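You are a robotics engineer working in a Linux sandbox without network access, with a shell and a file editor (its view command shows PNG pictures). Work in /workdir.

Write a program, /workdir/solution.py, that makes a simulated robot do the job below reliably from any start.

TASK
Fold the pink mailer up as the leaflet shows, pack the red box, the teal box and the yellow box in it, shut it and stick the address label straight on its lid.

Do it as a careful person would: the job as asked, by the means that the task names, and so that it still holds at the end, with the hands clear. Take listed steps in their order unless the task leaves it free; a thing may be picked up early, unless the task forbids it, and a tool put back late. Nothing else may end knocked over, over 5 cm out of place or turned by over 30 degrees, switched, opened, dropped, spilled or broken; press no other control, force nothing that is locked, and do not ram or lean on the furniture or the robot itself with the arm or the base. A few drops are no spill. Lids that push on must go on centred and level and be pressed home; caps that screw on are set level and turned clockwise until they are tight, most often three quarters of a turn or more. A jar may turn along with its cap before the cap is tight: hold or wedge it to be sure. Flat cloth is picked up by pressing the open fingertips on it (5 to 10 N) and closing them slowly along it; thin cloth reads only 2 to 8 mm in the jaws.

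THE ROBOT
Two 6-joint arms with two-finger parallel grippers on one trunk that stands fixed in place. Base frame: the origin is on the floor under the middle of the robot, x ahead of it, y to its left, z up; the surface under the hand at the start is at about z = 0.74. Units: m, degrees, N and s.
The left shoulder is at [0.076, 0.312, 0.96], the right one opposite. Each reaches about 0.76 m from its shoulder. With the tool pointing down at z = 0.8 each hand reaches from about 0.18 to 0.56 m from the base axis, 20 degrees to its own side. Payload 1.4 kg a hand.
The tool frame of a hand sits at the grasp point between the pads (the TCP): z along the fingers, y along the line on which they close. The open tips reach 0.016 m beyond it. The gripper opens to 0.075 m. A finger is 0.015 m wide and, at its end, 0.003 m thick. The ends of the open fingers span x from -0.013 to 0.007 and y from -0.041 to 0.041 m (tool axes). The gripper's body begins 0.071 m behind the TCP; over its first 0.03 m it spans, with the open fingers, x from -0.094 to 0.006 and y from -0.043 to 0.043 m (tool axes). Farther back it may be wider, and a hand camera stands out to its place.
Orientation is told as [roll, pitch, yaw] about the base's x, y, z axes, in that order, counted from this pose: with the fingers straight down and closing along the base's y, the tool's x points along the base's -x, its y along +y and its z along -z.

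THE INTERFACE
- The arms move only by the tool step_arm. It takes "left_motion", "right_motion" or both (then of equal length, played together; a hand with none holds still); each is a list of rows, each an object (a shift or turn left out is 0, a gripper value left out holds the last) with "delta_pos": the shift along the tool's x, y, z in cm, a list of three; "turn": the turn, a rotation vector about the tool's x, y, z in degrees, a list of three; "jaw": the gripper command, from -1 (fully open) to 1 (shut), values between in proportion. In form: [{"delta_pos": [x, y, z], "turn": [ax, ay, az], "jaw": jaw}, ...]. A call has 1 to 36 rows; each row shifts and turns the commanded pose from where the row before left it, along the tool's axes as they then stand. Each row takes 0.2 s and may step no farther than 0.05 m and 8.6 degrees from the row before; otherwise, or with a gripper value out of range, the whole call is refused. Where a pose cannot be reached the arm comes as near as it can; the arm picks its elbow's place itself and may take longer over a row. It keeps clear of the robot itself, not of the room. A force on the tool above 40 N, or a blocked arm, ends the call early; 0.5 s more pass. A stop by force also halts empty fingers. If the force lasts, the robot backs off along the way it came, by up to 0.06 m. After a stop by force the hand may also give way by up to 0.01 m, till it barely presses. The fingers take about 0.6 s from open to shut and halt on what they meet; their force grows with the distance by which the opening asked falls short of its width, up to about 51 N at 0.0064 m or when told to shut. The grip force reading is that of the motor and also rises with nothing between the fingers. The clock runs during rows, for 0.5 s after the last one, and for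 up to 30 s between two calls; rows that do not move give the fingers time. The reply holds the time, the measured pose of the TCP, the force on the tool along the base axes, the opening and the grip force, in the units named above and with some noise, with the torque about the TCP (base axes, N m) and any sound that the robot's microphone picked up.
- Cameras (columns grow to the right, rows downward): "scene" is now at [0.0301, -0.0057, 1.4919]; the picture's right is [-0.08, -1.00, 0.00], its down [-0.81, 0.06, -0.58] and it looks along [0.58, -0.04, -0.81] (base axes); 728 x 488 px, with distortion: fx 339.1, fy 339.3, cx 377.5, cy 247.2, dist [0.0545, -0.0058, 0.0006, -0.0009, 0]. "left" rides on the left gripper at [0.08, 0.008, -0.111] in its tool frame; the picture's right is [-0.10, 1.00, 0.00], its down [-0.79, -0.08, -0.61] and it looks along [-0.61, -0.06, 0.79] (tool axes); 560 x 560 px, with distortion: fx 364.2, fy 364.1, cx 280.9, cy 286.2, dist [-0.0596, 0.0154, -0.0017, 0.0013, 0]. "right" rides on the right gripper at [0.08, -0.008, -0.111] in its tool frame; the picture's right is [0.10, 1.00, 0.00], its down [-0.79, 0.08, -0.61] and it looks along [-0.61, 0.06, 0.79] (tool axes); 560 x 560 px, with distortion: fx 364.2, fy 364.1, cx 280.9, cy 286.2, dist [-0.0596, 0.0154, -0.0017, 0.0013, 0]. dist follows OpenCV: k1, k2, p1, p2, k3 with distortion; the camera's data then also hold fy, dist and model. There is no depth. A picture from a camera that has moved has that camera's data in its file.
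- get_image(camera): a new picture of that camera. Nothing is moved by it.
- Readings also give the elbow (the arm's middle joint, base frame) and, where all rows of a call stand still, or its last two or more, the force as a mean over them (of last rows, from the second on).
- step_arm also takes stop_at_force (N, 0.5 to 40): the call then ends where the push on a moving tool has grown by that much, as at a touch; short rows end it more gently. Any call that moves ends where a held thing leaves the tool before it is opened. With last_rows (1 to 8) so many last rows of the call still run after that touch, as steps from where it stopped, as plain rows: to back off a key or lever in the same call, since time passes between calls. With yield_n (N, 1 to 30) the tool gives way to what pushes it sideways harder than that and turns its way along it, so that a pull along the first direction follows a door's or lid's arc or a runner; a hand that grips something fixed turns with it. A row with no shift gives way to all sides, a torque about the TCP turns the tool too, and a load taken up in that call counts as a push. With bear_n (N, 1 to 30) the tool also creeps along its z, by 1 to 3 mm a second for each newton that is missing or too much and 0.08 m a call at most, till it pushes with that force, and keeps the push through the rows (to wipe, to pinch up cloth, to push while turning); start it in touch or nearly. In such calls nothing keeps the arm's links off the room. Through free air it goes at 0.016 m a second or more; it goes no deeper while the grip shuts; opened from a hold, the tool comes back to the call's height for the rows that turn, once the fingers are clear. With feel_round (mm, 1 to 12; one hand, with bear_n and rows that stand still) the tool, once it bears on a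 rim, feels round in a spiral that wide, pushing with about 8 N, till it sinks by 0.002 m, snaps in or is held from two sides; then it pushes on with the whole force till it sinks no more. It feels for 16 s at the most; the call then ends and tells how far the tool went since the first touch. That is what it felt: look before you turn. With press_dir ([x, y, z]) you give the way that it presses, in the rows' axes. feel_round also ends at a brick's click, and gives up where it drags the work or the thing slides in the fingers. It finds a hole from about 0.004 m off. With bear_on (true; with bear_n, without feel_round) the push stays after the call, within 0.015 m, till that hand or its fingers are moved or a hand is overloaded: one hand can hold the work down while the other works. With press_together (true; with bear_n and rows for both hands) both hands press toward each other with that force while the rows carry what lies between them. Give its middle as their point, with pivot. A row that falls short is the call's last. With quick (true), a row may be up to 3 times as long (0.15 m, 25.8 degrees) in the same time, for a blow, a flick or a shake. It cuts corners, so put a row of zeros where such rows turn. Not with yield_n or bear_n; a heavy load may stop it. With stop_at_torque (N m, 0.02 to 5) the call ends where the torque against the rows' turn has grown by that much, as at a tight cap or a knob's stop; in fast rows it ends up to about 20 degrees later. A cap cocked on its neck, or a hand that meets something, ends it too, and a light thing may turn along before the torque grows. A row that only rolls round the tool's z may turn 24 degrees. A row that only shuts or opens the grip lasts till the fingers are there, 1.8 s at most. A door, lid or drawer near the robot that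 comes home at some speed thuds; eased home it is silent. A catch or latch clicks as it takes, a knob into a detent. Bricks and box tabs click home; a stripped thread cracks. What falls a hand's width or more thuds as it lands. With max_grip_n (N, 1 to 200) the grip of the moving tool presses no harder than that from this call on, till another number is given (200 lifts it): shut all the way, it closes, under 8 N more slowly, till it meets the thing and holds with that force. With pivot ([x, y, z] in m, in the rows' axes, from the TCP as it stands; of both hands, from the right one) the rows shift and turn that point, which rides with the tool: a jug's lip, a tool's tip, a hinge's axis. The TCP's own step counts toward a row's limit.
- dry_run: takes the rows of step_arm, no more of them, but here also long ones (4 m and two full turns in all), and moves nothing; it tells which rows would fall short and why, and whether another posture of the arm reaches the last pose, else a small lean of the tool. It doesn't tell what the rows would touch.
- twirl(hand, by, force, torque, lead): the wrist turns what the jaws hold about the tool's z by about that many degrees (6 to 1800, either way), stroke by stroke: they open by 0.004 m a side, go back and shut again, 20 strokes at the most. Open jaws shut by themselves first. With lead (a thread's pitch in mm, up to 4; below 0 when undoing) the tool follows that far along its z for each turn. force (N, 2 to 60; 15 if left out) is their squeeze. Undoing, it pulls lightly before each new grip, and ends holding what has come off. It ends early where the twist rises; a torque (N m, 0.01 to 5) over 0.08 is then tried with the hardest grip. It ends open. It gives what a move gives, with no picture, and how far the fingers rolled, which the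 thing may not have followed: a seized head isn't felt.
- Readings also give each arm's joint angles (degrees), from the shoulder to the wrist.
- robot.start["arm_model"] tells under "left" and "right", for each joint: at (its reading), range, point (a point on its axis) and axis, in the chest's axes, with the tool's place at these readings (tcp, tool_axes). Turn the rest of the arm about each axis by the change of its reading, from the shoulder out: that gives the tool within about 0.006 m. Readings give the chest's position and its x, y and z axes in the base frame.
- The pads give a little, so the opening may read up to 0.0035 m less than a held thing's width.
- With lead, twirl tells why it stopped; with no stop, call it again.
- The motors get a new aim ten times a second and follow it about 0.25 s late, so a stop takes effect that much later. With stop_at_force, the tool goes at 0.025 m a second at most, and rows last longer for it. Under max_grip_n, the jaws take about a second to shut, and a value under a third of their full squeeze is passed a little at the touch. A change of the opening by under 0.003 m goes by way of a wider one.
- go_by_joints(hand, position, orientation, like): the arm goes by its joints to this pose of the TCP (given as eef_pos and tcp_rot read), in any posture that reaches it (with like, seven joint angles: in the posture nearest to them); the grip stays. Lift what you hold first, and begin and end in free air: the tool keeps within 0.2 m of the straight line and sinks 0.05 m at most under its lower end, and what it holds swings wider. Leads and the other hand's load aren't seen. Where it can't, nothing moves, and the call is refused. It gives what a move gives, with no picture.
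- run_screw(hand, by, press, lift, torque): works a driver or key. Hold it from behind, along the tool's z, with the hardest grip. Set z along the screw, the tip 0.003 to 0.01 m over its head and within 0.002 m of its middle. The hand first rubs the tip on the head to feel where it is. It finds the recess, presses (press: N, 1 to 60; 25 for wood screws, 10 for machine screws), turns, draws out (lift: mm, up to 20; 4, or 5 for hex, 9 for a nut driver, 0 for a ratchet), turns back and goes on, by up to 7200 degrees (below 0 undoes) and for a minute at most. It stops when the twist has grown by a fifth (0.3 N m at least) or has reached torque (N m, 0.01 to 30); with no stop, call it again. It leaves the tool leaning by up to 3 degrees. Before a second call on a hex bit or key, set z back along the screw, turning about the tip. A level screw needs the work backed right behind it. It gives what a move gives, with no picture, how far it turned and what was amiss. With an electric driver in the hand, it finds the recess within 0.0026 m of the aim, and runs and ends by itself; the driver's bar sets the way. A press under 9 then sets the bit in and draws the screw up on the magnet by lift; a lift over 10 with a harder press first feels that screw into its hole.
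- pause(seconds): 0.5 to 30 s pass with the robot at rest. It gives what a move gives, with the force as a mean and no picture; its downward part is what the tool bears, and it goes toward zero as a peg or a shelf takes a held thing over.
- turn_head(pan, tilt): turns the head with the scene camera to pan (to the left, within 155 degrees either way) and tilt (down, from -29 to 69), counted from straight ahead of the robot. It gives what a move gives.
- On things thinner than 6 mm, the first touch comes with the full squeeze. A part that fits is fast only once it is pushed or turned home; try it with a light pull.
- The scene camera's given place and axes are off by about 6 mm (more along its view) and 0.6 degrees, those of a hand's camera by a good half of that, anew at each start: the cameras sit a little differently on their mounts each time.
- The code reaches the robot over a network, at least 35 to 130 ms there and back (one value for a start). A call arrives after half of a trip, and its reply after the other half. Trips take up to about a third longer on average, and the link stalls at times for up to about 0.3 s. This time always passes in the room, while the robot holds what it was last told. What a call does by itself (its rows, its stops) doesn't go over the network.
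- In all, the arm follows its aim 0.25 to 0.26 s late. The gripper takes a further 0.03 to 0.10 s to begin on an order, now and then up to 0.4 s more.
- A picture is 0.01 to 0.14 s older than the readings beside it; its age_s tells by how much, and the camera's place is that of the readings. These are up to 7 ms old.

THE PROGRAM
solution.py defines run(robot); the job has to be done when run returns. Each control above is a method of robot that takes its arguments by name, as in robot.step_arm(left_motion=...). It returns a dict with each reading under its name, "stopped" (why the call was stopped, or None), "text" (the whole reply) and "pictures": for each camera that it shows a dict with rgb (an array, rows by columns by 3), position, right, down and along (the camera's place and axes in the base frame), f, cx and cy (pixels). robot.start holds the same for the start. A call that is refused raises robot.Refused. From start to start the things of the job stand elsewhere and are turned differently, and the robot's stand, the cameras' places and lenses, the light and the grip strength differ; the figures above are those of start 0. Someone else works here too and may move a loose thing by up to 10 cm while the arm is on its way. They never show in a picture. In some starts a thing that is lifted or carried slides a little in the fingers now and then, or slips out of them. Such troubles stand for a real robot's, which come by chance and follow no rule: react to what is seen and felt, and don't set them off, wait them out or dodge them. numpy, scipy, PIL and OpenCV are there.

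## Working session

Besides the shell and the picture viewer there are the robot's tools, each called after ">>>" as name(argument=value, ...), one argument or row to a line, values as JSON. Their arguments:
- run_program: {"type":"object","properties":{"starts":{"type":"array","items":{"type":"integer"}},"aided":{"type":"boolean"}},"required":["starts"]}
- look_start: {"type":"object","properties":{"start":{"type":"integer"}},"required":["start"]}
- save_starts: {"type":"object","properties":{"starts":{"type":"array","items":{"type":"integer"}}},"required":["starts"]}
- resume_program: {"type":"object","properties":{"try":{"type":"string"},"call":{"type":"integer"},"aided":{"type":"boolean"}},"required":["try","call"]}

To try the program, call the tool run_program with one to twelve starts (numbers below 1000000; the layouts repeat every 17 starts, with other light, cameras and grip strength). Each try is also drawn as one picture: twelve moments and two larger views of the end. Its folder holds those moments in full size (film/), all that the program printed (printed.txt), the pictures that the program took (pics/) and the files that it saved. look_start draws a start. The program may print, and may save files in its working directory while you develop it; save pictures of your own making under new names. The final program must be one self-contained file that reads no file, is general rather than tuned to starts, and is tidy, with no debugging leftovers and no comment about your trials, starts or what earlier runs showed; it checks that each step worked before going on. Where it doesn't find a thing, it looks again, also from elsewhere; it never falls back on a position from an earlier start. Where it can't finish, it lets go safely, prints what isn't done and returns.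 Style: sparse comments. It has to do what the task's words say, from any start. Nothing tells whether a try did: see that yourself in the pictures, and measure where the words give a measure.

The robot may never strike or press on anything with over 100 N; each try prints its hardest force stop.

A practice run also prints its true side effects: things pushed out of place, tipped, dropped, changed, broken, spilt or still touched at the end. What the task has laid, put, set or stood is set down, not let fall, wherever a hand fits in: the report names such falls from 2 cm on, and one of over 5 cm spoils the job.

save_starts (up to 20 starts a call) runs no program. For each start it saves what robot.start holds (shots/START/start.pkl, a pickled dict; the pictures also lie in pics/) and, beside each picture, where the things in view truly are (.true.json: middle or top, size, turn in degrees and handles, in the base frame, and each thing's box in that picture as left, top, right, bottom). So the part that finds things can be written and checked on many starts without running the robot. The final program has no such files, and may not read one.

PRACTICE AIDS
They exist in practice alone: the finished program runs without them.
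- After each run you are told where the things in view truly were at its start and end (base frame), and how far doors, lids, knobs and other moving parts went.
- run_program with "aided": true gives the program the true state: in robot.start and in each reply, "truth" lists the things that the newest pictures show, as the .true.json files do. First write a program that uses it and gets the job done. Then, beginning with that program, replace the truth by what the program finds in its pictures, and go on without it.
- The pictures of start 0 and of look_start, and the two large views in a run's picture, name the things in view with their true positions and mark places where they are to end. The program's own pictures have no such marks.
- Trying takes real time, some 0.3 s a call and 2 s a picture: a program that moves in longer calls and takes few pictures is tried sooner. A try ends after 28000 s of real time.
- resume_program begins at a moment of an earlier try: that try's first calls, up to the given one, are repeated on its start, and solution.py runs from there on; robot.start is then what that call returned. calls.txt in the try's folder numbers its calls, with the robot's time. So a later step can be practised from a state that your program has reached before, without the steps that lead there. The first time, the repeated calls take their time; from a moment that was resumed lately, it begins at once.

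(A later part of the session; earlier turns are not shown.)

```bash
cd /workdir && cat src/a_kin.py src/b_model.py src/c_vis.py
```

```text
import re
from collections import Counter
from contextlib import suppress
from itertools import islice, product, zip_longest

import cv2
import numpy as np
from scipy.optimize import least_squares
from scipy.spatial import ConvexHull, cKDTree
from scipy.spatial.transform import Rotation as Rot

TABLE = 0.74
X, Y, Z = np.eye(3)
DOWN = np.diag([-1.0, 1.0, -1.0])
TIP = np.array([0.0, 0.0, 0.016])
WRIST = np.array([0.044, 0.0, 0.1662])
UPPER, FORE, KNEE, LINK = 0.264, np.hypot(0.245, 0.06), np.arctan2(0.06, 0.245), 0.0741
LOW = np.array([-148, -88, 2, -88, 2, -118.0])
HIGH = np.array([173, 118, 175, 88, 178, 118.0])
STIFF = np.array([80, 80, 80, 10, 10, 10.0])
LAG = np.array([0.23, 0.85, 0.6, 0.52, 0.53, 0.47])
# errors of an arm: joint zeros, shift, sag, tilt of its foot, shift and turn of its camera
ARM_ERROR = np.array([2.5] * 6 + [0.02] * 3 + [0.6] * 3 + [0.6] * 2 + [0.004] * 3 + [0.4] * 3)


class Trouble(Exception):
    pass


class Stop(Trouble):
    pass


class Hopeless(Trouble):
    pass


def turn(axis, deg=1.0):
    return cv2.Rodrigues(np.array(axis, float) * np.radians(deg))[0]


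def turn_of(R):
    return Rot.from_matrix(R).as_rotvec(degrees=True)


def unit(deg):
    a = np.radians(deg)
    return np.stack([np.cos(a), np.sin(a), 0 * a], -1)


def bearing(v):
    return np.degrees(np.arctan2(v[..., 1], v[..., 0]))


def dot(a, b):
    return (a * b).sum(-1)


def wrap(deg):
    return (deg + 180) % 360 - 180


def norm(v):
    return np.linalg.norm(v, axis=-1)


def tool(heading, lean_x=0.0, lean_y=0.0, nod=0.0):
    """Fingers down, heel towards `heading`; the wrist leans towards x and y, and by `nod` to the camera's side."""
    return turn([-lean_y, lean_x, 0]) @ turn(Z, heading) @ DOWN @ turn(Y, -nod)


def shoulder(side):
    return np.array([0.06, 0.3 * side, 0.96])


def chain(side, q):
    """Pose of the TCP and the places of the joints (side: 1 left, -1 right)."""
    a, b, c, d, e, f = np.radians(q)
    u = unit(-side * q[0])
    n = np.array([-u[1], u[0], 0.0])
    fore = b + c - np.pi / 2
    pitch = fore + d
    joints = [shoulder(side) + 0.02 * u]
    for length, slope in ((UPPER, b - np.pi / 2), (FORE, fore - KNEE), (LINK, pitch)):
        joints.append(joints[-1] + length * (np.cos(slope) * u - np.sin(slope) * Z))
    back = -np.sin(pitch) * u - np.cos(pitch) * Z
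    z = np.sin(e) * (np.cos(pitch) * u - np.sin(pitch) * Z) - side * np.cos(e) * n
    x = np.cos(f) * back - side * np.sin(f) * np.cross(z, back)
    R = np.array([x, np.cross(z, x), z]).T
    return joints[3] + R @ WRIST, R, np.array(joints)


def solve(side, p, R):
    """Joint angles for poses of the TCP, and the mm by which the arm could stretch farther."""
    w = p - R @ WRIST - shoulder(side)
    a = bearing(w)
    u = unit(a)
    x, z = R[..., 0], R[..., 2]
    swing = np.arcsin(np.clip(dot(z, unit(a + 90)), -1, 1))
    pitch = np.arctan2(-z[..., 2], dot(z, u))
    r, h = dot(w, u) - 0.02 - LINK * np.cos(pitch), w[..., 2] + LINK * np.sin(pitch)
    d = np.hypot(r, h)
    b = np.pi / 2 - np.arctan2(h, r) - np.arccos(np.clip((UPPER ** 2 + d * d - FORE ** 2) / (2 * UPPER * d), -1, 1))
    fore = KNEE - np.arctan2(h - UPPER * np.cos(b), r - UPPER * np.sin(b))
    back = -np.sin(pitch)[..., None] * u - np.cos(pitch)[..., None] * Z
    roll = np.arctan2(dot(x, np.cross(z, back)), dot(x, back))
    q = np.stack([np.radians(-side * a), b, np.pi / 2 + fore - b, pitch - fore, np.pi / 2 + side * swing, -side * roll], -1)
    return np.degrees(q), (UPPER + FORE - 0.012 - d) * 1000


def sag(side, q, error):
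    joints = chain(side, q)[2]
    return error[:6] + np.r_[0, error[9:12] * ((joints[3] - joints[:3]) @ unit(-side * q[0])) / 0.3, 0, 0]


def true_pose(side, q, error):
    p, R, _ = chain(side, q + sag(side, q, error))
    tilt = turn([*error[12:14], 0])
    return shoulder(side) + tilt @ (p - shoulder(side)) + error[6:9], tilt @ R


def true_joints(side, p, R, error):
    tilt = turn([*error[12:14], 0]).T
    q = solve(side, shoulder(side) + tilt @ (p - error[6:9] - shoulder(side)), tilt @ R)[0]
    return q - sag(side, q, error)


def corners(xs, ys, zs):
    return np.array([[x, y, z] for x in xs for y in ys for z in zs], float)


def rod(a, b, r):
    return np.vstack([p + r * np.vstack([np.eye(3), -np.eye(3), corners(*[(-0.58, 0.58)] * 3)]) for p in (a, b)])


def hand_parts(width):
    """Convex pieces in the tool frame: finger ends, finger roots, body, then motor and camera."""
    profile = [(0.0, 0.007, 0.0025), (0.026, 0.028, 0.006), (0.045, 0.052, 0.014), (0.064, 0.094, 0.022), (0.087, 0.094, 0.022)]
    parts = [np.vstack([corners((-x, 0.007), (s * width / 2, s * (width / 2 + t)), (0.016 - h,)) for h, x, t in piece])
             for piece in (profile[:2], profile[1:3], profile[2:]) for s in (1, -1)]
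    return parts + [corners((-0.094, 0.006), (-0.043, 0.043), (-0.071, -0.101)),
                    rod([-0.044, 0, -0.11], [-0.044, 0, -0.17], 0.032),
                    rod([0.087, 0, -0.12], [0.087, 0, -0.122], 0.02), rod([0.08, 0, -0.125], [-0.02, 0, -0.125], 0.007)]


# balls that fill an arm, in mm: three along the forearm, three at the wrist, then the hand from its motor to its tip
LIMB = np.array([(-165, 45, 45), (-91, 29, 43), (-19, 8, 47), (-61, 5, 49), (-3, 1, 36), (-2, 63, 39)]) / 1000
HAND = np.array([(-43, 0, -171, 34), (-43, 0, -135, 28), (90, 0, -136, 18), (30, 0, -140, 12), (-75, 0, -98, 24), (-12, 0, -100, 24), (-82, 50, -75, 15),
                 (-82, -50, -75, 15), (-30, 35, -80, 18), (-30, -35, -80, 18), (-22, 0, -48, 30), (-10, 0, -26, 19), (-2, 0, -6, 8)]) / 1000
RADII = np.r_[LIMB[:, 2], HAND[:, 3]]


def balls(side, tips, axes):
    q = np.radians(solve(side, tips - axes @ TIP, axes)[0])
    u = unit(-side * np.degrees(q[..., :1]))
    fore = q[..., 1:2] + q[..., 2:3] - np.pi / 2
    slope = np.repeat(np.concatenate([fore - KNEE, fore + q[..., 3:4]], -1), 3, -1)[..., None]
    along, across = np.cos(slope) * u - np.sin(slope) * Z, np.sin(slope) * u + np.cos(slope) * Z
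    ends = (tips - axes @ (TIP + WRIST))[..., None, :] - along[..., 3:4, :] * np.repeat([LINK, 0], 3)[:, None]
    return np.concatenate([ends + along * LIMB[:, :1] + across * LIMB[:, 1:2], HAND[:, :3] @ np.swapaxes(axes, -1, -2) + tips[..., None, :]], -2)


def off_trunk(C):
    """The least gap between an arm's balls and the platform or the arms' feet."""
    x, y, z = np.moveaxis(C, -1, 0)
    platform = np.hypot(np.maximum(x - 0.165, 0), np.maximum(z - 0.862, 0))
    foot = norm(np.maximum(np.stack([x - 0.105, abs(abs(y) - 0.3) - 0.053, z - 1.005], -1), 0))
    return (np.minimum(platform, foot) - RADII).min(-1)


def between(A, B, count=None):
    """The least gap between the balls of the two arms."""
    A, B, r = A[..., :count, :], B[..., :count, :], RADII[:count]
    squares = dot(A, A)[..., None] + dot(B, B)[..., None, :] - 2 * A @ np.swapaxes(B, -1, -2)
    return (np.sqrt(abs(squares)) - r - r[:, None]).min((-1, -2))


def rect(u0, u1, v0, v1):
    return [(u0, v0), (u1, v0), (u1, v1), (u0, v1)]


def mirrored(half):
    return half + [(u, -v) for u, v in half[::-1]]


def blank():
    """name: parent, a point of the crease, its direction, outline; mm, u towards the lid, v to the left."""
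    panels = {
        'base': (None, (0, 0), (0, 1), rect(-56, 56, -90.7, 90.7)),
        'front': ('base', (-56, 0), (0, 1), mirrored([(-56, 88.5), (-117.5, 88.5), (-117.5, 10), (-110, 7), (-107, 1)])),
        'back': ('base', (56, 0), (0, -1), rect(56, 118, -88.5, 88.5)),
        'lid': ('back', (118, 0), (0, -1), rect(118, 227.3, -82.7, 82.7)),
        'flap': ('lid', (227.3, 0), (0, -1), mirrored([(227.3, 78), (265, 78), (274, 75.5), (281, 69), (283.5, 60)]))}
    ear = [(57.5, 88.5), (115.5, 88.5), (115.5, 108), (111, 120), (100, 138.6), (57.5, 138.6)]
    wing = [(120, 82.7), (222, 82.7), (203, 136), (165, 136), (149, 126), (136, 113.5), (124.5, 99)]
    for n, s in (('L', 1), ('R', -1)):
        for name, parent, v, shape in (
                ('front ear', 'front', 88.5, [(-u, v) for u, v in ear]), ('back ear', 'back', 88.5, ear),
                ('outer', 'base', 90.7, rect(-57, 57, 90.7, 152.3)), ('top', n + 'outer', 152.3, rect(-54, 54, 152.3, 157)),
                ('inner', n + 'top', 157, [(-53.6, 157), (53.6, 157), (50.8, 217), (-50.8, 217)]), ('wing', 'lid', 82.7, wing)):
            panels[n + name] = (parent, (0, s * v), (s, 0), [(u, s * w) for u, w in shape])
    return panels


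PANELS = blank()
NAMES = list(PANELS)
HOME = {'x': 0, 'y': 0, 'a': 0}
SIDES = {1: 'L', -1: 'R'}


def rim_samples():
    out = []
    for i, (_, _, _, shape) in enumerate(PANELS.values()):
        shape = np.array(shape, float)
        for a, b in zip(shape, np.roll(shape, -1, 0)):
            n = int(norm(b - a) / 5)
            out += [[i, *(a + (b - a) * (k + 0.5) / n), 0, *((b - a) / norm(b - a)), 0] for k in range(n)]
    out = np.array(out)
    return out[:, 0].astype(int), out[:, 1:4] / 1000, out[:, 4:]


RIM_PANEL, RIM, RIM_DIR = rim_samples()


def frames(state):
    """Pose of each panel; state holds x, y, a (the way to the lid) and the angles of the creases."""
    out = {'base': (turn(Z, state['a']), np.array([state['x'], state['y'], TABLE + 0.0008]))}
    for name in NAMES[1:]:
        parent, at, axis, _ = PANELS[name]
        R, t = out[parent]
        if state.get(name):
            Q, at = turn([*axis, 0], state[name]), np.array([*at, 0]) / 1000
            R, t = R @ Q, t + R @ (at - Q @ at)
        out[name] = (R, t)
    return out


def outlines(state):
    return [np.array(PANELS[name][3]) / 1000 @ R[:, :2].T + t for name, (R, t) in frames(state).items()]


def spot(state, name, u, v):
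    """Where a point of a panel is, in mm from the middle of the base."""
    R, t = frames({**state, **HOME})[name]
    return R @ [u, v, 0] + (t - TABLE * Z) * 1000


def rim(state):
    R, t = (np.array(x)[RIM_PANEL] for x in zip(*frames(state).values()))
    return np.einsum('nij,nj->ni', R, RIM) + t, np.einsum('nij,nj->ni', R, RIM_DIR)


def surface(state, names=NAMES):
    """Points all over the panels."""
    k = np.linspace(0, 1, 6)[:, None, None]
    P = rim(state)[0]
    return np.vstack([(P[RIM_PANEL == i][::2] * k + P[RIM_PANEL == i].mean(0) * (1 - k)).reshape(-1, 3) for i in map(NAMES.index, names)])


class View:
    """A picture with the pose of its camera. An error e shifts that by e[:3] and turns it by e[3:]."""

    def __init__(self, pic):
        self.rgb = pic['rgb']
        self.K = np.array([[pic['f'], 0, pic['cx']], [0, pic.get('fy', pic['f']), pic['cy']], [0, 0, 1.0]])
        self.D = np.array(pic.get('dist', [0] * 5), float)
        self.R = Rot.from_matrix(np.array([pic['right'], pic['down'], pic['along']], float).T).as_matrix()
        self.p = np.array(pic['position'], float)
        self.pivot = np.zeros(3)
        self.log = np.log(cv2.GaussianBlur(self.rgb.astype(np.float32), (0, 0), 0.7) + 3)
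        self.red = self.log[..., 0] - self.log[..., 1]
        self.hidden = np.zeros(self.red.shape, np.uint8)

    def moved(self, e):
        if e is None:
            return self.p, self.R
        Q = turn(e[3:])
        return self.p + self.pivot - Q @ self.pivot + e[:3], Q @ self.R

    def project(self, P, e=None):
        p, R = self.moved(e)
        C = (np.reshape(P, (-1, 3)) - p) @ R
        x, y = (C[:, :2] / np.maximum(C[:, 2:], 0.01)).T
        r = np.minimum(x * x + y * y, 2.2)
        k1, k2, p1, p2, k3 = self.D
        bent = np.c_[x * k + 2 * p1 * x * y + p2 * (r + 2 * x * x), y * k + p1 * (r + 2 * y * y) + 2 * p2 * x * y]
        return (bent * self.K[[0, 1], [0, 1]] + self.K[:2, 2]).reshape(np.shape(P)[:-1] + (2,))

    def onto(self, uv, z):
        flat = cv2.undistortPoints(np.array(uv, float).reshape(-1, 1, 2), self.K, self.D).reshape(-1, 2)
        rays = np.c_[flat, np.ones(len(flat))] @ self.R.T
        return self.p + rays * ((z - self.p[2]) / rays[:, 2])[:, None]

    @staticmethod
    def sample(img, uv):
        uv = np.asarray(uv, np.float32)
        grid = uv[:, None] if uv.ndim == 2 else uv
        out = cv2.remap(img, grid[..., 0], grid[..., 1], cv2.INTER_LINEAR, borderMode=cv2.BORDER_REPLICATE)
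        return out.reshape(uv.shape[:-1] + img.shape[2:])

    def open_at(self, uv):
        h, w = self.red.shape
        return (uv > 2).all(-1) & (uv < [w - 3, h - 3]).all(-1) & (self.sample(self.hidden, uv) == 0)

    def fill(self, polygons, e=None):
        mask = np.zeros(self.red.shape, np.uint8)
        for P in polygons:
            P = np.linspace(P, np.roll(P, -1, 0), 5, endpoint=False).transpose(1, 0, 2).reshape(-1, 3)
            cv2.fillPoly(mask, [np.round(np.clip(self.project(P, e), -4000, 4000) * 8).astype(np.int32)], 255, shift=3)
        return mask

    def hide(self, parts):
        for P in parts:
            P = P[(P - self.p) @ self.R[:, 2] > 0.02]
            if len(P) > 2:
                cv2.fillConvexPoly(self.hidden, cv2.convexHull(np.clip(self.project(P), -4000, 4000).astype(np.int32)), 255)
        self.hidden = cv2.dilate(self.hidden, np.ones((7, 7), np.uint8))


def silhouette(view, state, e=None):
    """Rim points of the mailer that should stand out against the room: index, pixel, outward normal."""
    P, along = rim(state)
    uv = view.project(P, e)
    n = (view.project(P + along * 0.001, e) - uv)[:, ::-1] * [1, -1]
    n /= norm(n)[:, None] + 1e-9
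    mask = view.fill(outlines(state), e)
    ahead, behind = (np.max([view.sample(mask, uv + n * s * k) for k in (2.5, 5)], 0) > 127 for s in (1, -1))
    n[ahead] *= -1
    i = np.flatnonzero((ahead != behind) & view.open_at(uv) & ((P - view.p) @ view.R[:, 2] > 0.03))
    return i, uv[i], n[i]


def find_edges(view, uv, n, reach):
    """How far along n the picture goes from pink to something bright that is not pink."""
    t = np.arange(-reach - 3, reach + 4.0)
    line = uv[:, None] + n[:, None] * t[:, None]
    red, light, seen = view.sample(view.red, line), view.sample(view.log[..., 0], line), view.open_at(line)
    slope = red[:, 2:-4] - red[:, 4:-2]
    gain = light[:, 6:] - light[:, :-6]
    least = np.where(light[:, 6:] > np.log(250), 0.06, 0.11)
    ok = (red[:, :-6] - red[:, 6:] > least) & (gain > -0.3) & (gain < 0.9) & seen[:, 6:] & seen[:, :-6]
    score = np.where(ok, slope, 0) * np.exp(-0.8 * (t[3:-3] / reach) ** 2)
    r, k = np.arange(len(uv)), score.argmax(1)
    a, b, c = (slope[r, np.clip(k + d, 0, 2 * reach)] for d in (-1, 0, 1))
    return k - reach + np.clip((a - c) / (2 * np.minimum(a - 2 * b + c, -1e-6)), -0.5, 0.5), score[r, k] > 0.006


class Fit:
    """Fits the values named in `free` (name: how far it may be off) and the camera's error to the silhouette."""

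    def __init__(self, view, state, free, camera, reaches=(24, 16, 10, 6, 4)):
        self.start, self.keys = dict(state), list(free)
        self.scale = np.array(list(free.values()) + [camera[0]] * 3 + [camera[1]] * 3)
        self.state, self.e, self.count, self.share = dict(state), np.zeros(6), 0, 0.0
        x = np.zeros(len(self.scale))
        for reach in reaches:
            i, uv, n = silhouette(view, *self.unpack(x))
            if len(i) < 15:
                return
            d, ok = find_edges(view, uv, n, reach)
            if ok.sum() < 15:
                return
            i, n, goal = i[ok], n[ok], (uv + n * d[:, None])[ok]

            def miss(x):
                state, e = self.unpack(x)
                return ((view.project(rim(state)[0][i], e) - goal) * n).sum(1)
            r = miss(x)
            J = np.array([miss(x + 0.01 * u) - r for u in np.eye(len(x))]).T / 0.01
            step = np.zeros(len(x))
            for part in (0.5, 0.3, 0.2, 0.2):
                soft = max(part * reach, 1.5)
                w = (1 + ((r + J @ step) / soft) ** 2) ** -2 / (1.5 + 0.4 * soft) ** 2
                info = J.T @ (J * w[:, None])
                step = -np.linalg.solve(info + np.eye(len(x)), J.T @ (w * r) + x)
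            x = x + step
        self.state, self.e = self.unpack(x)
        self.info = info / np.outer(self.scale, self.scale)
        self.spread = dict(zip(self.keys, np.sqrt(np.diag(np.linalg.inv(info + np.eye(len(x))))) * self.scale))
        self.edges = i, goal, n, miss(x)
        self.count = (abs(self.edges[3]) < 2).sum()
        self.share = self.count / len(ok)

    def unpack(self, x):
        x = x * self.scale
        return {**self.start, **{k: self.start.get(k, 0) + d for k, d in zip(self.keys, x)}}, x[-6:]


CELL = 0.004
GRID = np.stack(np.meshgrid(np.arange(0.0, 0.9, CELL), np.arange(-0.8, 0.7, CELL), [TABLE], indexing='ij'), -1)[:, :, 0]


def table_colour(view):
    uv = view.project(GRID[70:140, 70:290])
    colours = view.sample(view.log, uv)[view.open_at(uv)]
    bright = colours[colours[:, 1] > np.percentile(colours[:, 1], 90) - 0.25]
    red = bright[:, 0] - bright[:, 1]
    return np.median(bright[red < np.percentile(red, 15) + 0.06], 0)


def pinkness(view):
    """1 where the picture shows the mailer's pink, -1 where it does not, 0 where the robot is in the way."""
    r, g, b = np.moveaxis(view.log - table_colour(view), -1, 0)
    pink = (r - g > 0.13) & (r - g < 0.45) & (r > -0.75) & (b - g > -0.12) & (b - g < 0.45 * (r - g) + 0.03)
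    return (np.where(pink, 1, -1) * (view.hidden == 0)).astype(np.float32)


def locate(view, state, angles, radius):
    """Slides the mailer's silhouette over the pink of a scene picture, to within `radius` of its last place."""
    uv = view.project(GRID)
    votes = np.maximum(view.sample(pinkness(view), uv), -0.7) * view.open_at(uv)
    pad = int(radius / CELL)
    votes = cv2.copyMakeBorder(votes, pad, pad, pad, pad, cv2.BORDER_CONSTANT, value=0)
    best = (-np.inf, state)
    for a in angles:
        shape = (view.sample(view.fill(outlines({**state, 'a': a})), uv) / 255).astype(np.float32)
        _, score, _, (j, i) = cv2.minMaxLoc(cv2.matchTemplate(votes, shape, cv2.TM_CCORR))
        if score > best[0]:
            best = (score, {**state, 'x': state['x'] + (i - pad) * CELL, 'y': state['y'] + (j - pad) * CELL, 'a': wrap(a)})
    return best[1]


def unfold(view, state, free):
    """Tries the creases that may be far off one by one, for the silhouette that covers the pink best."""
    votes, start = pinkness(view), state
    for name in 2 * [name for name in NAMES if name in free and (free[name] >= 6 or 'ear' in name)]:
        offs = np.linspace(-4, 4, 17)
        tries = [{**state, name: start[name] + max(free[name], 14 * ('ear' in name)) * k} for k in offs]
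        state = tries[np.argmax([votes[view.fill(outlines(s)) > 0].sum() for s in tries] - 3 * offs ** 2)]
    return state
```

```bash
cd /workdir && cat src/d_rig.py src/e_cal.py src/m_run.py body.py dbg.py
```

```text
OPEN, SHUT = 0.075, 0.0


class Arm:
    """Turns true poses of a point of the hand into rows, allowing for the arm's errors and its joints' friction."""

    def __init__(self, name, reply):
        self.name, self.side = name, 1 if name == 'left' else -1
        self.error, self.lag, self.bias, self.point = np.zeros(20), LAG.copy(), np.zeros(6), TIP
        self.read(reply)
        self.opening, self.load = self.width, 0
        self.sync()

    def read(self, reply):
        self.raw = np.array(reply[self.name + '_eef_pos']), Rot.from_euler('xyz', reply[self.name + '_tcp_rot'], degrees=True).as_matrix() @ DOWN
        self.q = solve(self.side, *self.raw)[0]
        self.width = reply[self.name + '_grip_width']
        self.force = np.array(reply[self.name + '_wrist_force'])

    def sync(self):
        """After a stop the commanded pose is not known, and is inferred from where the arm rests."""
        self.want, self.lead, self.push, self.lost = self.q, np.zeros(6), np.zeros(3), True
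        self.sent = chain(self.side, self.q - self.bias)[:2]

    def learn(self):
        if self.lost:
            self.sent = chain(self.side, self.q + self.lead * self.lag - self.bias)[:2]
        else:
            self.bias = np.clip(self.bias + self.q - self.want, -3, 3)
        self.want, self.lost = self.q, False

    def pose(self, q=None):
        p, R = true_pose(self.side, self.q if q is None else q, self.error)
        return p + R @ self.point, R

    def aim(self):
        return self.pose(self.want)

    def room(self, tip, R):
        """Degrees (or mm of stretch) by which the arm stays within its range at these poses of its tip."""
        q, stretch = solve(self.side, tip - R @ TIP - self.error[6:9], R)
        q = q - self.error[:6]
        return np.minimum(np.minimum(q - LOW, HIGH - q).min(-1), stretch + 5)

    def steps(self, path, speed, spin):
        """path: (place, axes, opening, push in N), None for what stays; gives the same for each row."""
        last, out = (*self.aim(), self.opening, self.push), []
        for point in path:
            p0, R0, w0, f0 = last
            p, R, w, f = last = [old if new is None else new for old, new in zip_longest(last, point)]
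            by = turn_of(R0.T @ R)
            n = int(max(1, np.ceil(max(norm(p - p0) / speed, norm(by) / spin, norm((f - f0) * [4, 4, 1]) / 50) / 0.2 - 1e-3)))
            out += [(p0 + (p - p0) * k, R0 @ turn(by, k), w0 + (w - w0) * k, f0 + (f - f0) * k) for k in np.arange(1, n + 1) / n]
        return out

    def give(self, q, push):
        if not push.any():
            return 0
        lever = np.array([self.pose(q + d)[0] for d in 0.1 * np.eye(6)]) - self.pose(q)[0]
        return np.degrees(lever / np.radians(0.1) @ push / STIFF)

    def row(self, p, R, opening, push):
        q = np.clip(true_joints(self.side, p - R @ self.point, R, self.error), LOW + 1, HIGH - 1)
        self.lead = np.clip(self.lead + (q - self.want) / 0.1, -1, 1)
        self.want, self.opening, self.push = q, opening, push
        p, R, _ = chain(self.side, np.clip(q + self.give(q, push) + self.lead * self.lag - self.bias, LOW + 0.5, HIGH - 0.5))
        p0, R0 = self.sent
        shift, by = R0.T @ (p - p0), turn_of(R0.T @ R)
        k = 1 / max(1, norm(shift) / 0.0495, norm(by) / 8.5)
        self.sent = p0 + R0 @ shift * k, R0 @ turn(by, k)
        return {'delta_pos': (shift * k * 100).tolist(), 'turn': (by * k).tolist(), 'jaw': float(np.clip(1 - 2 * opening / OPEN, -1, 1))}

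    def parts(self):
        p, R = true_pose(self.side, self.q, self.error)
        j = chain(self.side, self.q)[2]
        return [P @ R.T + p for P in hand_parts(self.width)] + [rod(j[2], j[3], 0.045), rod(j[1] + 0.05 * Z, j[2], 0.042), rod(j[0], j[1], 0.055)]

    def camera(self, q, mount, error):
        p, R = true_pose(self.side, q, error)
        return p + R @ (mount[0] + error[14:17]), R @ turn(error[17:]) @ mount[1]


class Rig:
    def __init__(self, robot):
        self.robot = robot
        self.left, self.right = self.arms = Arm('left', robot.start), Arm('right', robot.start)
        self.scene_error = np.zeros(6)
        self.mailer = {**dict.fromkeys(NAMES[1:], 0), 'x': 0.4, 'y': -0.1, 'a': 0.0}
        self.table = Table(0.19, [])
        self.clicks, self.whites = 0, {}
        self.loose, self.shapes, self.done, self.carried = set(), [], set(), None
        self.tries, self.chance = 0, np.random.RandomState(0)

    def whim(self, *shape):
        """Noise for choices, so that a step that has failed is done otherwise the next time."""
        return self.chance.uniform(0, 2 * self.tries, shape)

    def expect(self, *shapes):
        """The angles that some creases may have when the mailer is next looked over, the likeliest first."""
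        self.shapes = shapes
        self.loose.update(*shapes)

    def fix(self, angles):
        self.mailer.update(angles)
        self.loose -= set(angles)

    def call(self, name, **args):
        reply = getattr(self.robot, name)(**args)
        for arm in self.arms if name != 'get_image' else ():
            arm.read(reply)
        self.clicks += sum(line.count('click') for line in reply['text'].split('\n') if line.startswith('heard'))
        return reply

    def other(self, arm):
        return self.left if arm is self.right else self.right

    def move(self, paths, speed=0.15, spin=30, wait=0, free=False, point=TIP, **options):
        """paths: arm -> path. With free, the hands end touching nothing, and what they miss their aim by is learnt."""
        for arm in paths:
            arm.point = point
        steps = {arm: arm.steps(path, speed, spin) for arm, path in paths.items()}
        count = max(map(len, steps.values())) + wait
        first = 0
        while first < count:
            rows = {arm.name + '_motion': [arm.row(*s[min(k, len(s) - 1)]) for k in range(first, min(first + 36, count))] for arm, s in steps.items()}
            reply = self.call('step_arm', **rows, **options)
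            why, text = reply['stopped'] or '', reply['text']
            short = {name: float(by) for name, by in re.findall(r'(\w+) hand out of reach.*?short by ([\d.]+)', text)}
            cut = [arm for arm in self.arms if why and (arm in steps or f'({arm.name} hand)' in text) or short.get(arm.name, 0) > 0.012]
            for arm in self.arms:
                arm.lost |= arm.name in short
            for arm in cut:
                arm.sync()
            if cut and 'left the tool' not in why:
                raise Stop(why or 'a pose was out of reach')
            first += max(1, int(re.search(r'in row (\d+)|$', text)[1] or 1)) if cut else 36
        for arm in steps if free else ():
            arm.learn()

    def view(self, arm=None):
        name = arm.name if arm else 'scene'
        view = View(self.call('get_image', camera=name)['pictures'][name])
        if arm:
            p, R = arm.raw
            view.mount = R.T @ (view.p - p), R.T @ view.R
            view.p, view.R = arm.camera(arm.q, view.mount, arm.error)
            view.pivot = arm.pose()[0] - view.p
            view.hide(arm.parts()[:7] + self.other(arm).parts())
        else:
            view.p, view.R = view.moved(self.scene_error)
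            view.hide(self.left.parts() + self.right.parts())
        view.white = self.whites.get(name)
        return view


class Frame:
    """One hand at a point of the mailer, or of another thing. Places are in mm; x is turned by `way`, y is mirrored if `flip` is -1."""

    def __init__(self, rig, arm, u=0, v=0, way=0, flip=1, thing=None):
        self.rig, self.arm, self.flip, self.thing = rig, arm, flip, thing
        self.at, self.way = np.array([u, v, 0]) / 1000, turn(Z, way)
        self.mirror = np.array([1, flip, 1])

    def pose(self, m=None):
        m = m or self.thing or self.rig.mailer
        Q = turn(Z, m['a'])
        return np.array([m['x'], m['y'], TABLE]) + Q @ self.at, Q @ self.way

    def path(self, points, m=None):
        """points: (x, y, z[, hand, as axes or as for tool()[, opening[, push]]]), None for what stays."""
        origin, axes = self.pose(m)
        out = []
        for x, y, z, hand, opening, push in ((*p, None, None, None)[:6] for p in points):
            R = None if hand is None else axes @ ((tool(*hand) if isinstance(hand, tuple) else hand) * np.outer(self.mirror, self.mirror))
            out.append((origin + axes @ (self.mirror * [x, y, z]) / 1000, R, opening, push and axes @ (self.mirror * push)))
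        return out

    def local(self, p):
        origin, axes = self.pose()
        return (p - origin) @ axes * self.mirror * 1000

    def tip(self):
        return self.local(self.arm.pose()[0])

    def go(self, *points, **options):
        return self.rig.move({self.arm: self.path(points)}, **options)

    def reach(self, point):
        travel(self.rig, {self.arm: self.path([point])[0]})


FLAT = {'x': 0.02, 'y': 0.02, 'a': 5}


def find_blank(rig):
    view = rig.view()
    fit = Fit(view, locate(view, rig.mailer, range(0, 360, 6), 0.3), FLAT, (0.006, 0.5), (10, 6, 4, 4))
    if fit.share < 0.7 or fit.count < 100:
        raise Trouble('the flat mailer was not found')
    view.p, view.R = view.moved(fit.e)
    rig.mailer, rig.scene_error, rig.table = fit.state, rig.scene_error + fit.e, survey(view, fit.state)
    rig.whites['scene'] = table_colour(view)


def lookouts(rig, arm, view):
    """Varied poses from which the hand's camera sees much of the blank's outline."""
    chance = np.random.RandomState(0)
    edge = rim(rig.mailer)[0][silhouette(rig.view(), rig.mailer)[0]]
    inward = bearing(edge.mean(0) - shoulder(arm.side))
    out = []
    for heading, back, aside in ((0, 10, 0), (45, 0, 25), (85, 15, 0), (70, 40, -10), (0, 40, 15), (-70, 35, 10), (-85, 5, 0), (-45, 10, -30), (0, 5, -20)):
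        R = turn(Z, inward) @ tool(heading, -back, aside)
        best = (40, None)
        for tip in chance.uniform([0.28, -0.2, 0.82], [0.52, 0.2, 0.86], (150, 3)) + [0, rig.mailer['y'], 0]:
            body = np.vstack(hand_parts(0)) @ R.T + tip - R @ TIP
            if body[:, 0].max() > 0.6 or body[:, 0].min() < 0.2 or arm.room(tip, R) < 10 or tip[1] * arm.side < -0.2:
                continue
            view.p, view.R = tip + R @ (view.mount[0] - TIP), R @ view.mount[1]
            near = edge[((edge - view.p) @ view.R[:, 2] > 0.05) & (norm(edge - view.p) < 0.4)]
            near = near[view.open_at(view.project(near))] if len(near) else near
            if len(near) > 40:
                score = len(near) * np.linalg.svd(near - near.mean(0))[1][1] ** 0.5 * chance.uniform(1, 1.3)
                best = max(best, (score, tip), key=lambda b: b[0])
        if best[1] is not None:
            out.append((best[1], R))
    return out


def fit_arm(arm, seen):
    def misses(x):
        out = [x]
        for q, mount, pivot, p, R, weight in seen:
            mp, mR = arm.camera(q, mount, x * ARM_ERROR)
            r = weight @ np.r_[mp + mR @ pivot - p - R @ pivot, turn_of(mR @ R.T)]
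            out.append(r / (1 + r @ r / 25) ** 0.4)
        return np.concatenate(out)
    return least_squares(misses, arm.error / ARM_ERROR, max_nfev=12).x * ARM_ERROR


def calibrate(rig, arm):
    """Finds the arm's errors by looking at the flat blank from several sides."""
    seen, slips, whites = [], [], []
    for tip, R in lookouts(rig, arm, rig.view(arm)):
        try:
            rig.move({arm: [(tip, R, SHUT)]}, speed=0.18, spin=35)
        except Stop:
            continue
        slips.append((arm.lead, arm.q - arm.want))
        view = rig.view(arm)
        reaches = (24, 16, 10, 6, 4) if len(seen) > 2 else (64, 48, 36, 24, 16, 10, 6, 4)
        fit = Fit(view, rig.mailer, {}, (0.012, 4) if len(seen) < 3 else (0.006, 1.5), reaches)
        if fit.share > 0.7 and fit.count > 50:
            noise = np.linalg.inv(fit.info + np.diag([1e3] * 3 + [0.01] * 3)) + np.diag([0.0008] * 3 + [0.15] * 3) ** 2
            seen.append((arm.q, view.mount, view.pivot @ view.R, *view.moved(fit.e), np.linalg.inv(np.linalg.cholesky(noise))))
            arm.error = fit_arm(arm, seen)
            whites.append(table_colour(view))
    if len(seen) < 5:
        raise Trouble(f'the {arm.name} arm could not be calibrated')
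    rig.whites[arm.name] = np.median(whites, 0)
    lead, miss = np.array(slips).transpose(1, 0, 2)
    spread = lead - lead.mean(0)
    arm.lag = arm.lag - (spread * miss).sum(0) / ((spread ** 2).sum(0) + 2)
    note('cal', arm.name, len(seen))
    park(rig, arm)


def prepare(rig):
    rig.call('turn_head', pan=0, tilt=60)
    park(rig, *rig.arms)
    find_blank(rig)
    rig.done.add('found')


def tune(rig, arm):
    before = place_of(rig.mailer)
    calibrate(rig, arm)
    overlook(rig)
    if norm((place_of(rig.mailer) - before) * [1000, 1000, 3]) < 3:
        rig.done.add(arm.name)


def agenda(rig):
    """The steps in their order: what each is, whether it is done, and the call that does it."""
    def bent(*names):
        return min(rig.mailer.get(name, 0) for name in names)
    sides = ((1, 'L', 'left'), (-1, 'R', 'right'))
    return [('find the mailer', 'found' in rig.done, prepare),
            *[(f'calibrate the {arm.name} arm', arm.name in rig.done, tune, arm) for arm in rig.arms],
            ('raise the front edge', bent('front') > 11, raise_edge, 'front'),
            ('fold the front wall', bent('front') > (66 if bent('back') < 20 else 42), front_wall),
            ('raise the tuck flap', bent('flap') > 11 or bent('back') > 20, raise_edge, 'flap'),
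            ('fold the back wall', bent('back') > 64, back_wall),
            *[(f'fold the {side} ears in', bent(n + 'front ear', n + 'back ear') > 50, ears, s) for s, n, side in sides],
            *[step for s, n, side in sides[::-1] for step in (
                (f'roll the {side} wall', bent(n + 'outer') > 75, side_wall, s), (f'lock the {side} wall', ('seated', s) in rig.done, seat, s))],
            *[(f'pack the {name} box', name in rig.done, pack, name) for name in GOODS],
            *[(f'fold the {side} wing', bent(n + 'wing') > 72, wing, s) for s, n, side in sides],
            ('shut the lid', 'shut' in rig.done, shut),
            ('stick the label on', 'label' in rig.done, stick_label)]


def work(rig):
    tries = Counter()
    while True:
        left = [step for step in agenda(rig) if not step[1]]
        if not left or tries[left[0][0]] == 6:
            return [step[0] for step in left]
        name, _, act, *args = left[0]
        rig.tries = tries[name]
        tries[name] += 1
        note('--', name, rig.tries or '')
        try:
            act(rig, *args)
            if act not in (prepare, tune):
                overlook(rig)
            mark(rig, name)
        except Trouble as trouble:
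            note('TROUBLE', trouble, mtruth(), angles())
            withdraw(rig)
            with suppress(Trouble):
                overlook(rig)
            if isinstance(trouble, Hopeless):
                tries[name] = 6
            if sum(tries.values()) - len(tries) > GIVE_UP: return [name]
GIVE_UP = 5
def run(robot):
    rig = Rig(robot); restore(rig)
    left = work(rig)
    print('LEFT', left[:1], angles(), goods() if 'teal' in rig.done else '')


import pickle, sys
np.set_printoptions(precision=1, suppress=True, linewidth=250)
TRUTH = {}
SAVED, WAS = {}, {}
LAST = [None]
def fmt(x):
    if isinstance(x, (float, np.floating)): return f'{x:.2f}'.rstrip('0').rstrip('.')
    if isinstance(x, np.ndarray): return '[' + ' '.join(f'{v:.1f}'.replace('-0.0', '0').replace('.0', '') for v in x.ravel()) + ']'
    return str(x)
def note(*a):
    with open('log.txt', 'a') as f: print(*map(fmt, a), file=f)
def short(n): return 'LID' if n == 'lid' else ''.join(w[0] for w in (n[0] + ' ' + n[1:] if n[0] in 'LR' else n).split()).upper()
def angles(): return ' '.join(f"{short(n)}{t['now']:.0f}{'' if t['fresh'] else '?'}" for n, t in sorted(TRUTH.items()) if 'now' in t and abs(t['now']) > 1.5 and t['fresh'] and (short(n) in ('LID', 'TF', 'BW') or abs(t['now'] - 90) > 2.6))
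def mtruth():
    m = TRUTH.get('pink mailer')
    return '' if m is None else f"M{m['centre'][0]*1000:.0f},{m['centre'][1]*1000:.0f},{wrap(m['yaw']+90):.0f}" + (f"/{m['tilt']:.0f}" if m['tilt'] > 0.5 else '')
def goods():
    m = TRUTH.get('pink mailer')
    if not m: return ''
    Q = turn(Z, m['yaw'] + 90)
    if not m['fresh'] and TRUTH.get('lid', {}).get('now', 0) > 85: m = dict(m, centre=TRUTH['lid']['centre'])
    return ' '.join(f"{n[0]}{fmt(((np.array(t['centre']) - [*m['centre'][:2], TABLE]) @ Q * 1000).round())}{wrap(t['yaw'] - m['yaw']):.0f}/{t['tilt']:.0f}{'' if t['fresh'] else '?'}" for n in ('teal box', 'yellow box', 'red box', 'address label') for t in [TRUTH.get(n)] if t)
_call, _move = Rig.call, Rig.move
def call(self, name, **args):
    r = _call(self, name, **args); self.calls = getattr(self, 'calls', 0) + 1; self.clock = r.get('clock', getattr(self, 'clock', 0))
    LAST[0] = r
    for t in TRUTH.values(): t['fresh'] = False
    for t in r.get('truth', []):
        if 'centre' not in t: continue
        was = WAS.setdefault(t['name'], t['centre'])
        if 'mailer' not in t['name'] and norm(np.subtract(was, t['centre'])) > (0.04 if 'cloth' in t['name'] else 0.004) and not (t['name'].split()[0] in GOODS and 'box' in t['name'] and (self.left.load or t['centre'][2] > 0.765 or norm(np.subtract(t['centre'][:2], place_of(self.mailer)[:2])) < 0.15)) and not ('address' in t['name'] and 'shut' in self.done):
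            note('   ** moved', t['name'], np.subtract(t['centre'], was) * 1000); WAS[t['name']] = t['centre']
    for t in r.get('truth', []): TRUTH[t['name'].replace('pink mailer ', '')] = dict(t, fresh=True)
    known = ('clock', 'left_', 'right_', 'chest', 'head pan', 'left joints allow', 'right joints allow', 'stops so far')
    x = [l[:170] for l in r.get('text', '').split('\n') if not l.startswith(known)]
    if name == 'step_arm' and x: note('   >>', x)
    return r
def move(self, paths, speed=0.15, spin=30, tag=None, **k):
    for arm, path in paths.items():
        arm.point = k.get('point', TIP)
        m = min(arm.room(p + R @ (TIP - arm.point), R) for p, R, *_ in arm.steps(path, speed, spin))
        if m < 1: note('!! room', arm.name, round(m), tag)
    ok = _move(self, paths, speed, spin, **k)
    if tag:
        f = Frame(self, None); A = f.pose()[1]
        note(f'{tag:8s}', *[x for arm in list(paths)[:1] for x in (arm.name[0], 'c', f.local(arm.aim()[0]).round(), 'd', ((arm.pose()[0] - arm.aim()[0]) @ A * 1000).round(), 'w', round(arm.width * 1000, 1), 'F', (arm.force @ A).round())], '|', mtruth(), angles())
    return ok
_view = Rig.view
def view(self, arm=None):
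    v = _view(self, arm); self.nview = getattr(self, 'nview', 0) + 1
    d = {k: x for k, x in v.__dict__.items() if k not in ('rgb', 'log', 'red', 'hidden')}
    d.update(rgb=cv2.imencode('.png', v.rgb)[1], hidden=cv2.imencode('.png', v.hidden)[1], state=dict(self.mailer), truth=dict(TRUTH), cam=arm.name if arm else 'scene', hands=[(a.pose(), a.width) for a in self.arms])
    pickle.dump(d, open(f'v{self.nview:03d}.pkl', 'wb')); return v
Rig.call, Rig.move, Rig.view = call, move, view
def mark(rig, name):
    SAVED[rig.clock] = pickle.dumps((name, {k: v.__dict__ if k == 'table' else v for k, v in rig.__dict__.items() if k not in ('robot', 'arms', 'left', 'right')}, [a.__dict__ for a in rig.arms]))
    pickle.dump(SAVED, open('state.pkl', 'wb')); note(f'== {name}: call {rig.calls} t {rig.clock} view {rig.nview}', mtruth(), angles(), goods() if rig.done & set(GOODS) else '')
def restore(rig):
    if 'STATE' not in globals(): return None
    st = pickle.loads(STATE); k = min(st, key=lambda t: abs(t - rig.robot.start['clock']))
    if rig.robot.start['clock'] < 0.5: return None
    assert abs(k - rig.robot.start['clock']) < 0.7, (list(st), rig.robot.start['clock'])
    name, d, arms = pickle.loads(st[k]); rig.__dict__.update(d); rig.table = Table.__new__(Table); rig.table.__dict__.update(d['table']); SAVED.update({t: v for t, v in st.items() if t <= k})
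    for a, x in zip(rig.arms, arms): a.lost = False; a.__dict__.update(x)
    note('resumed after', name); return name
```

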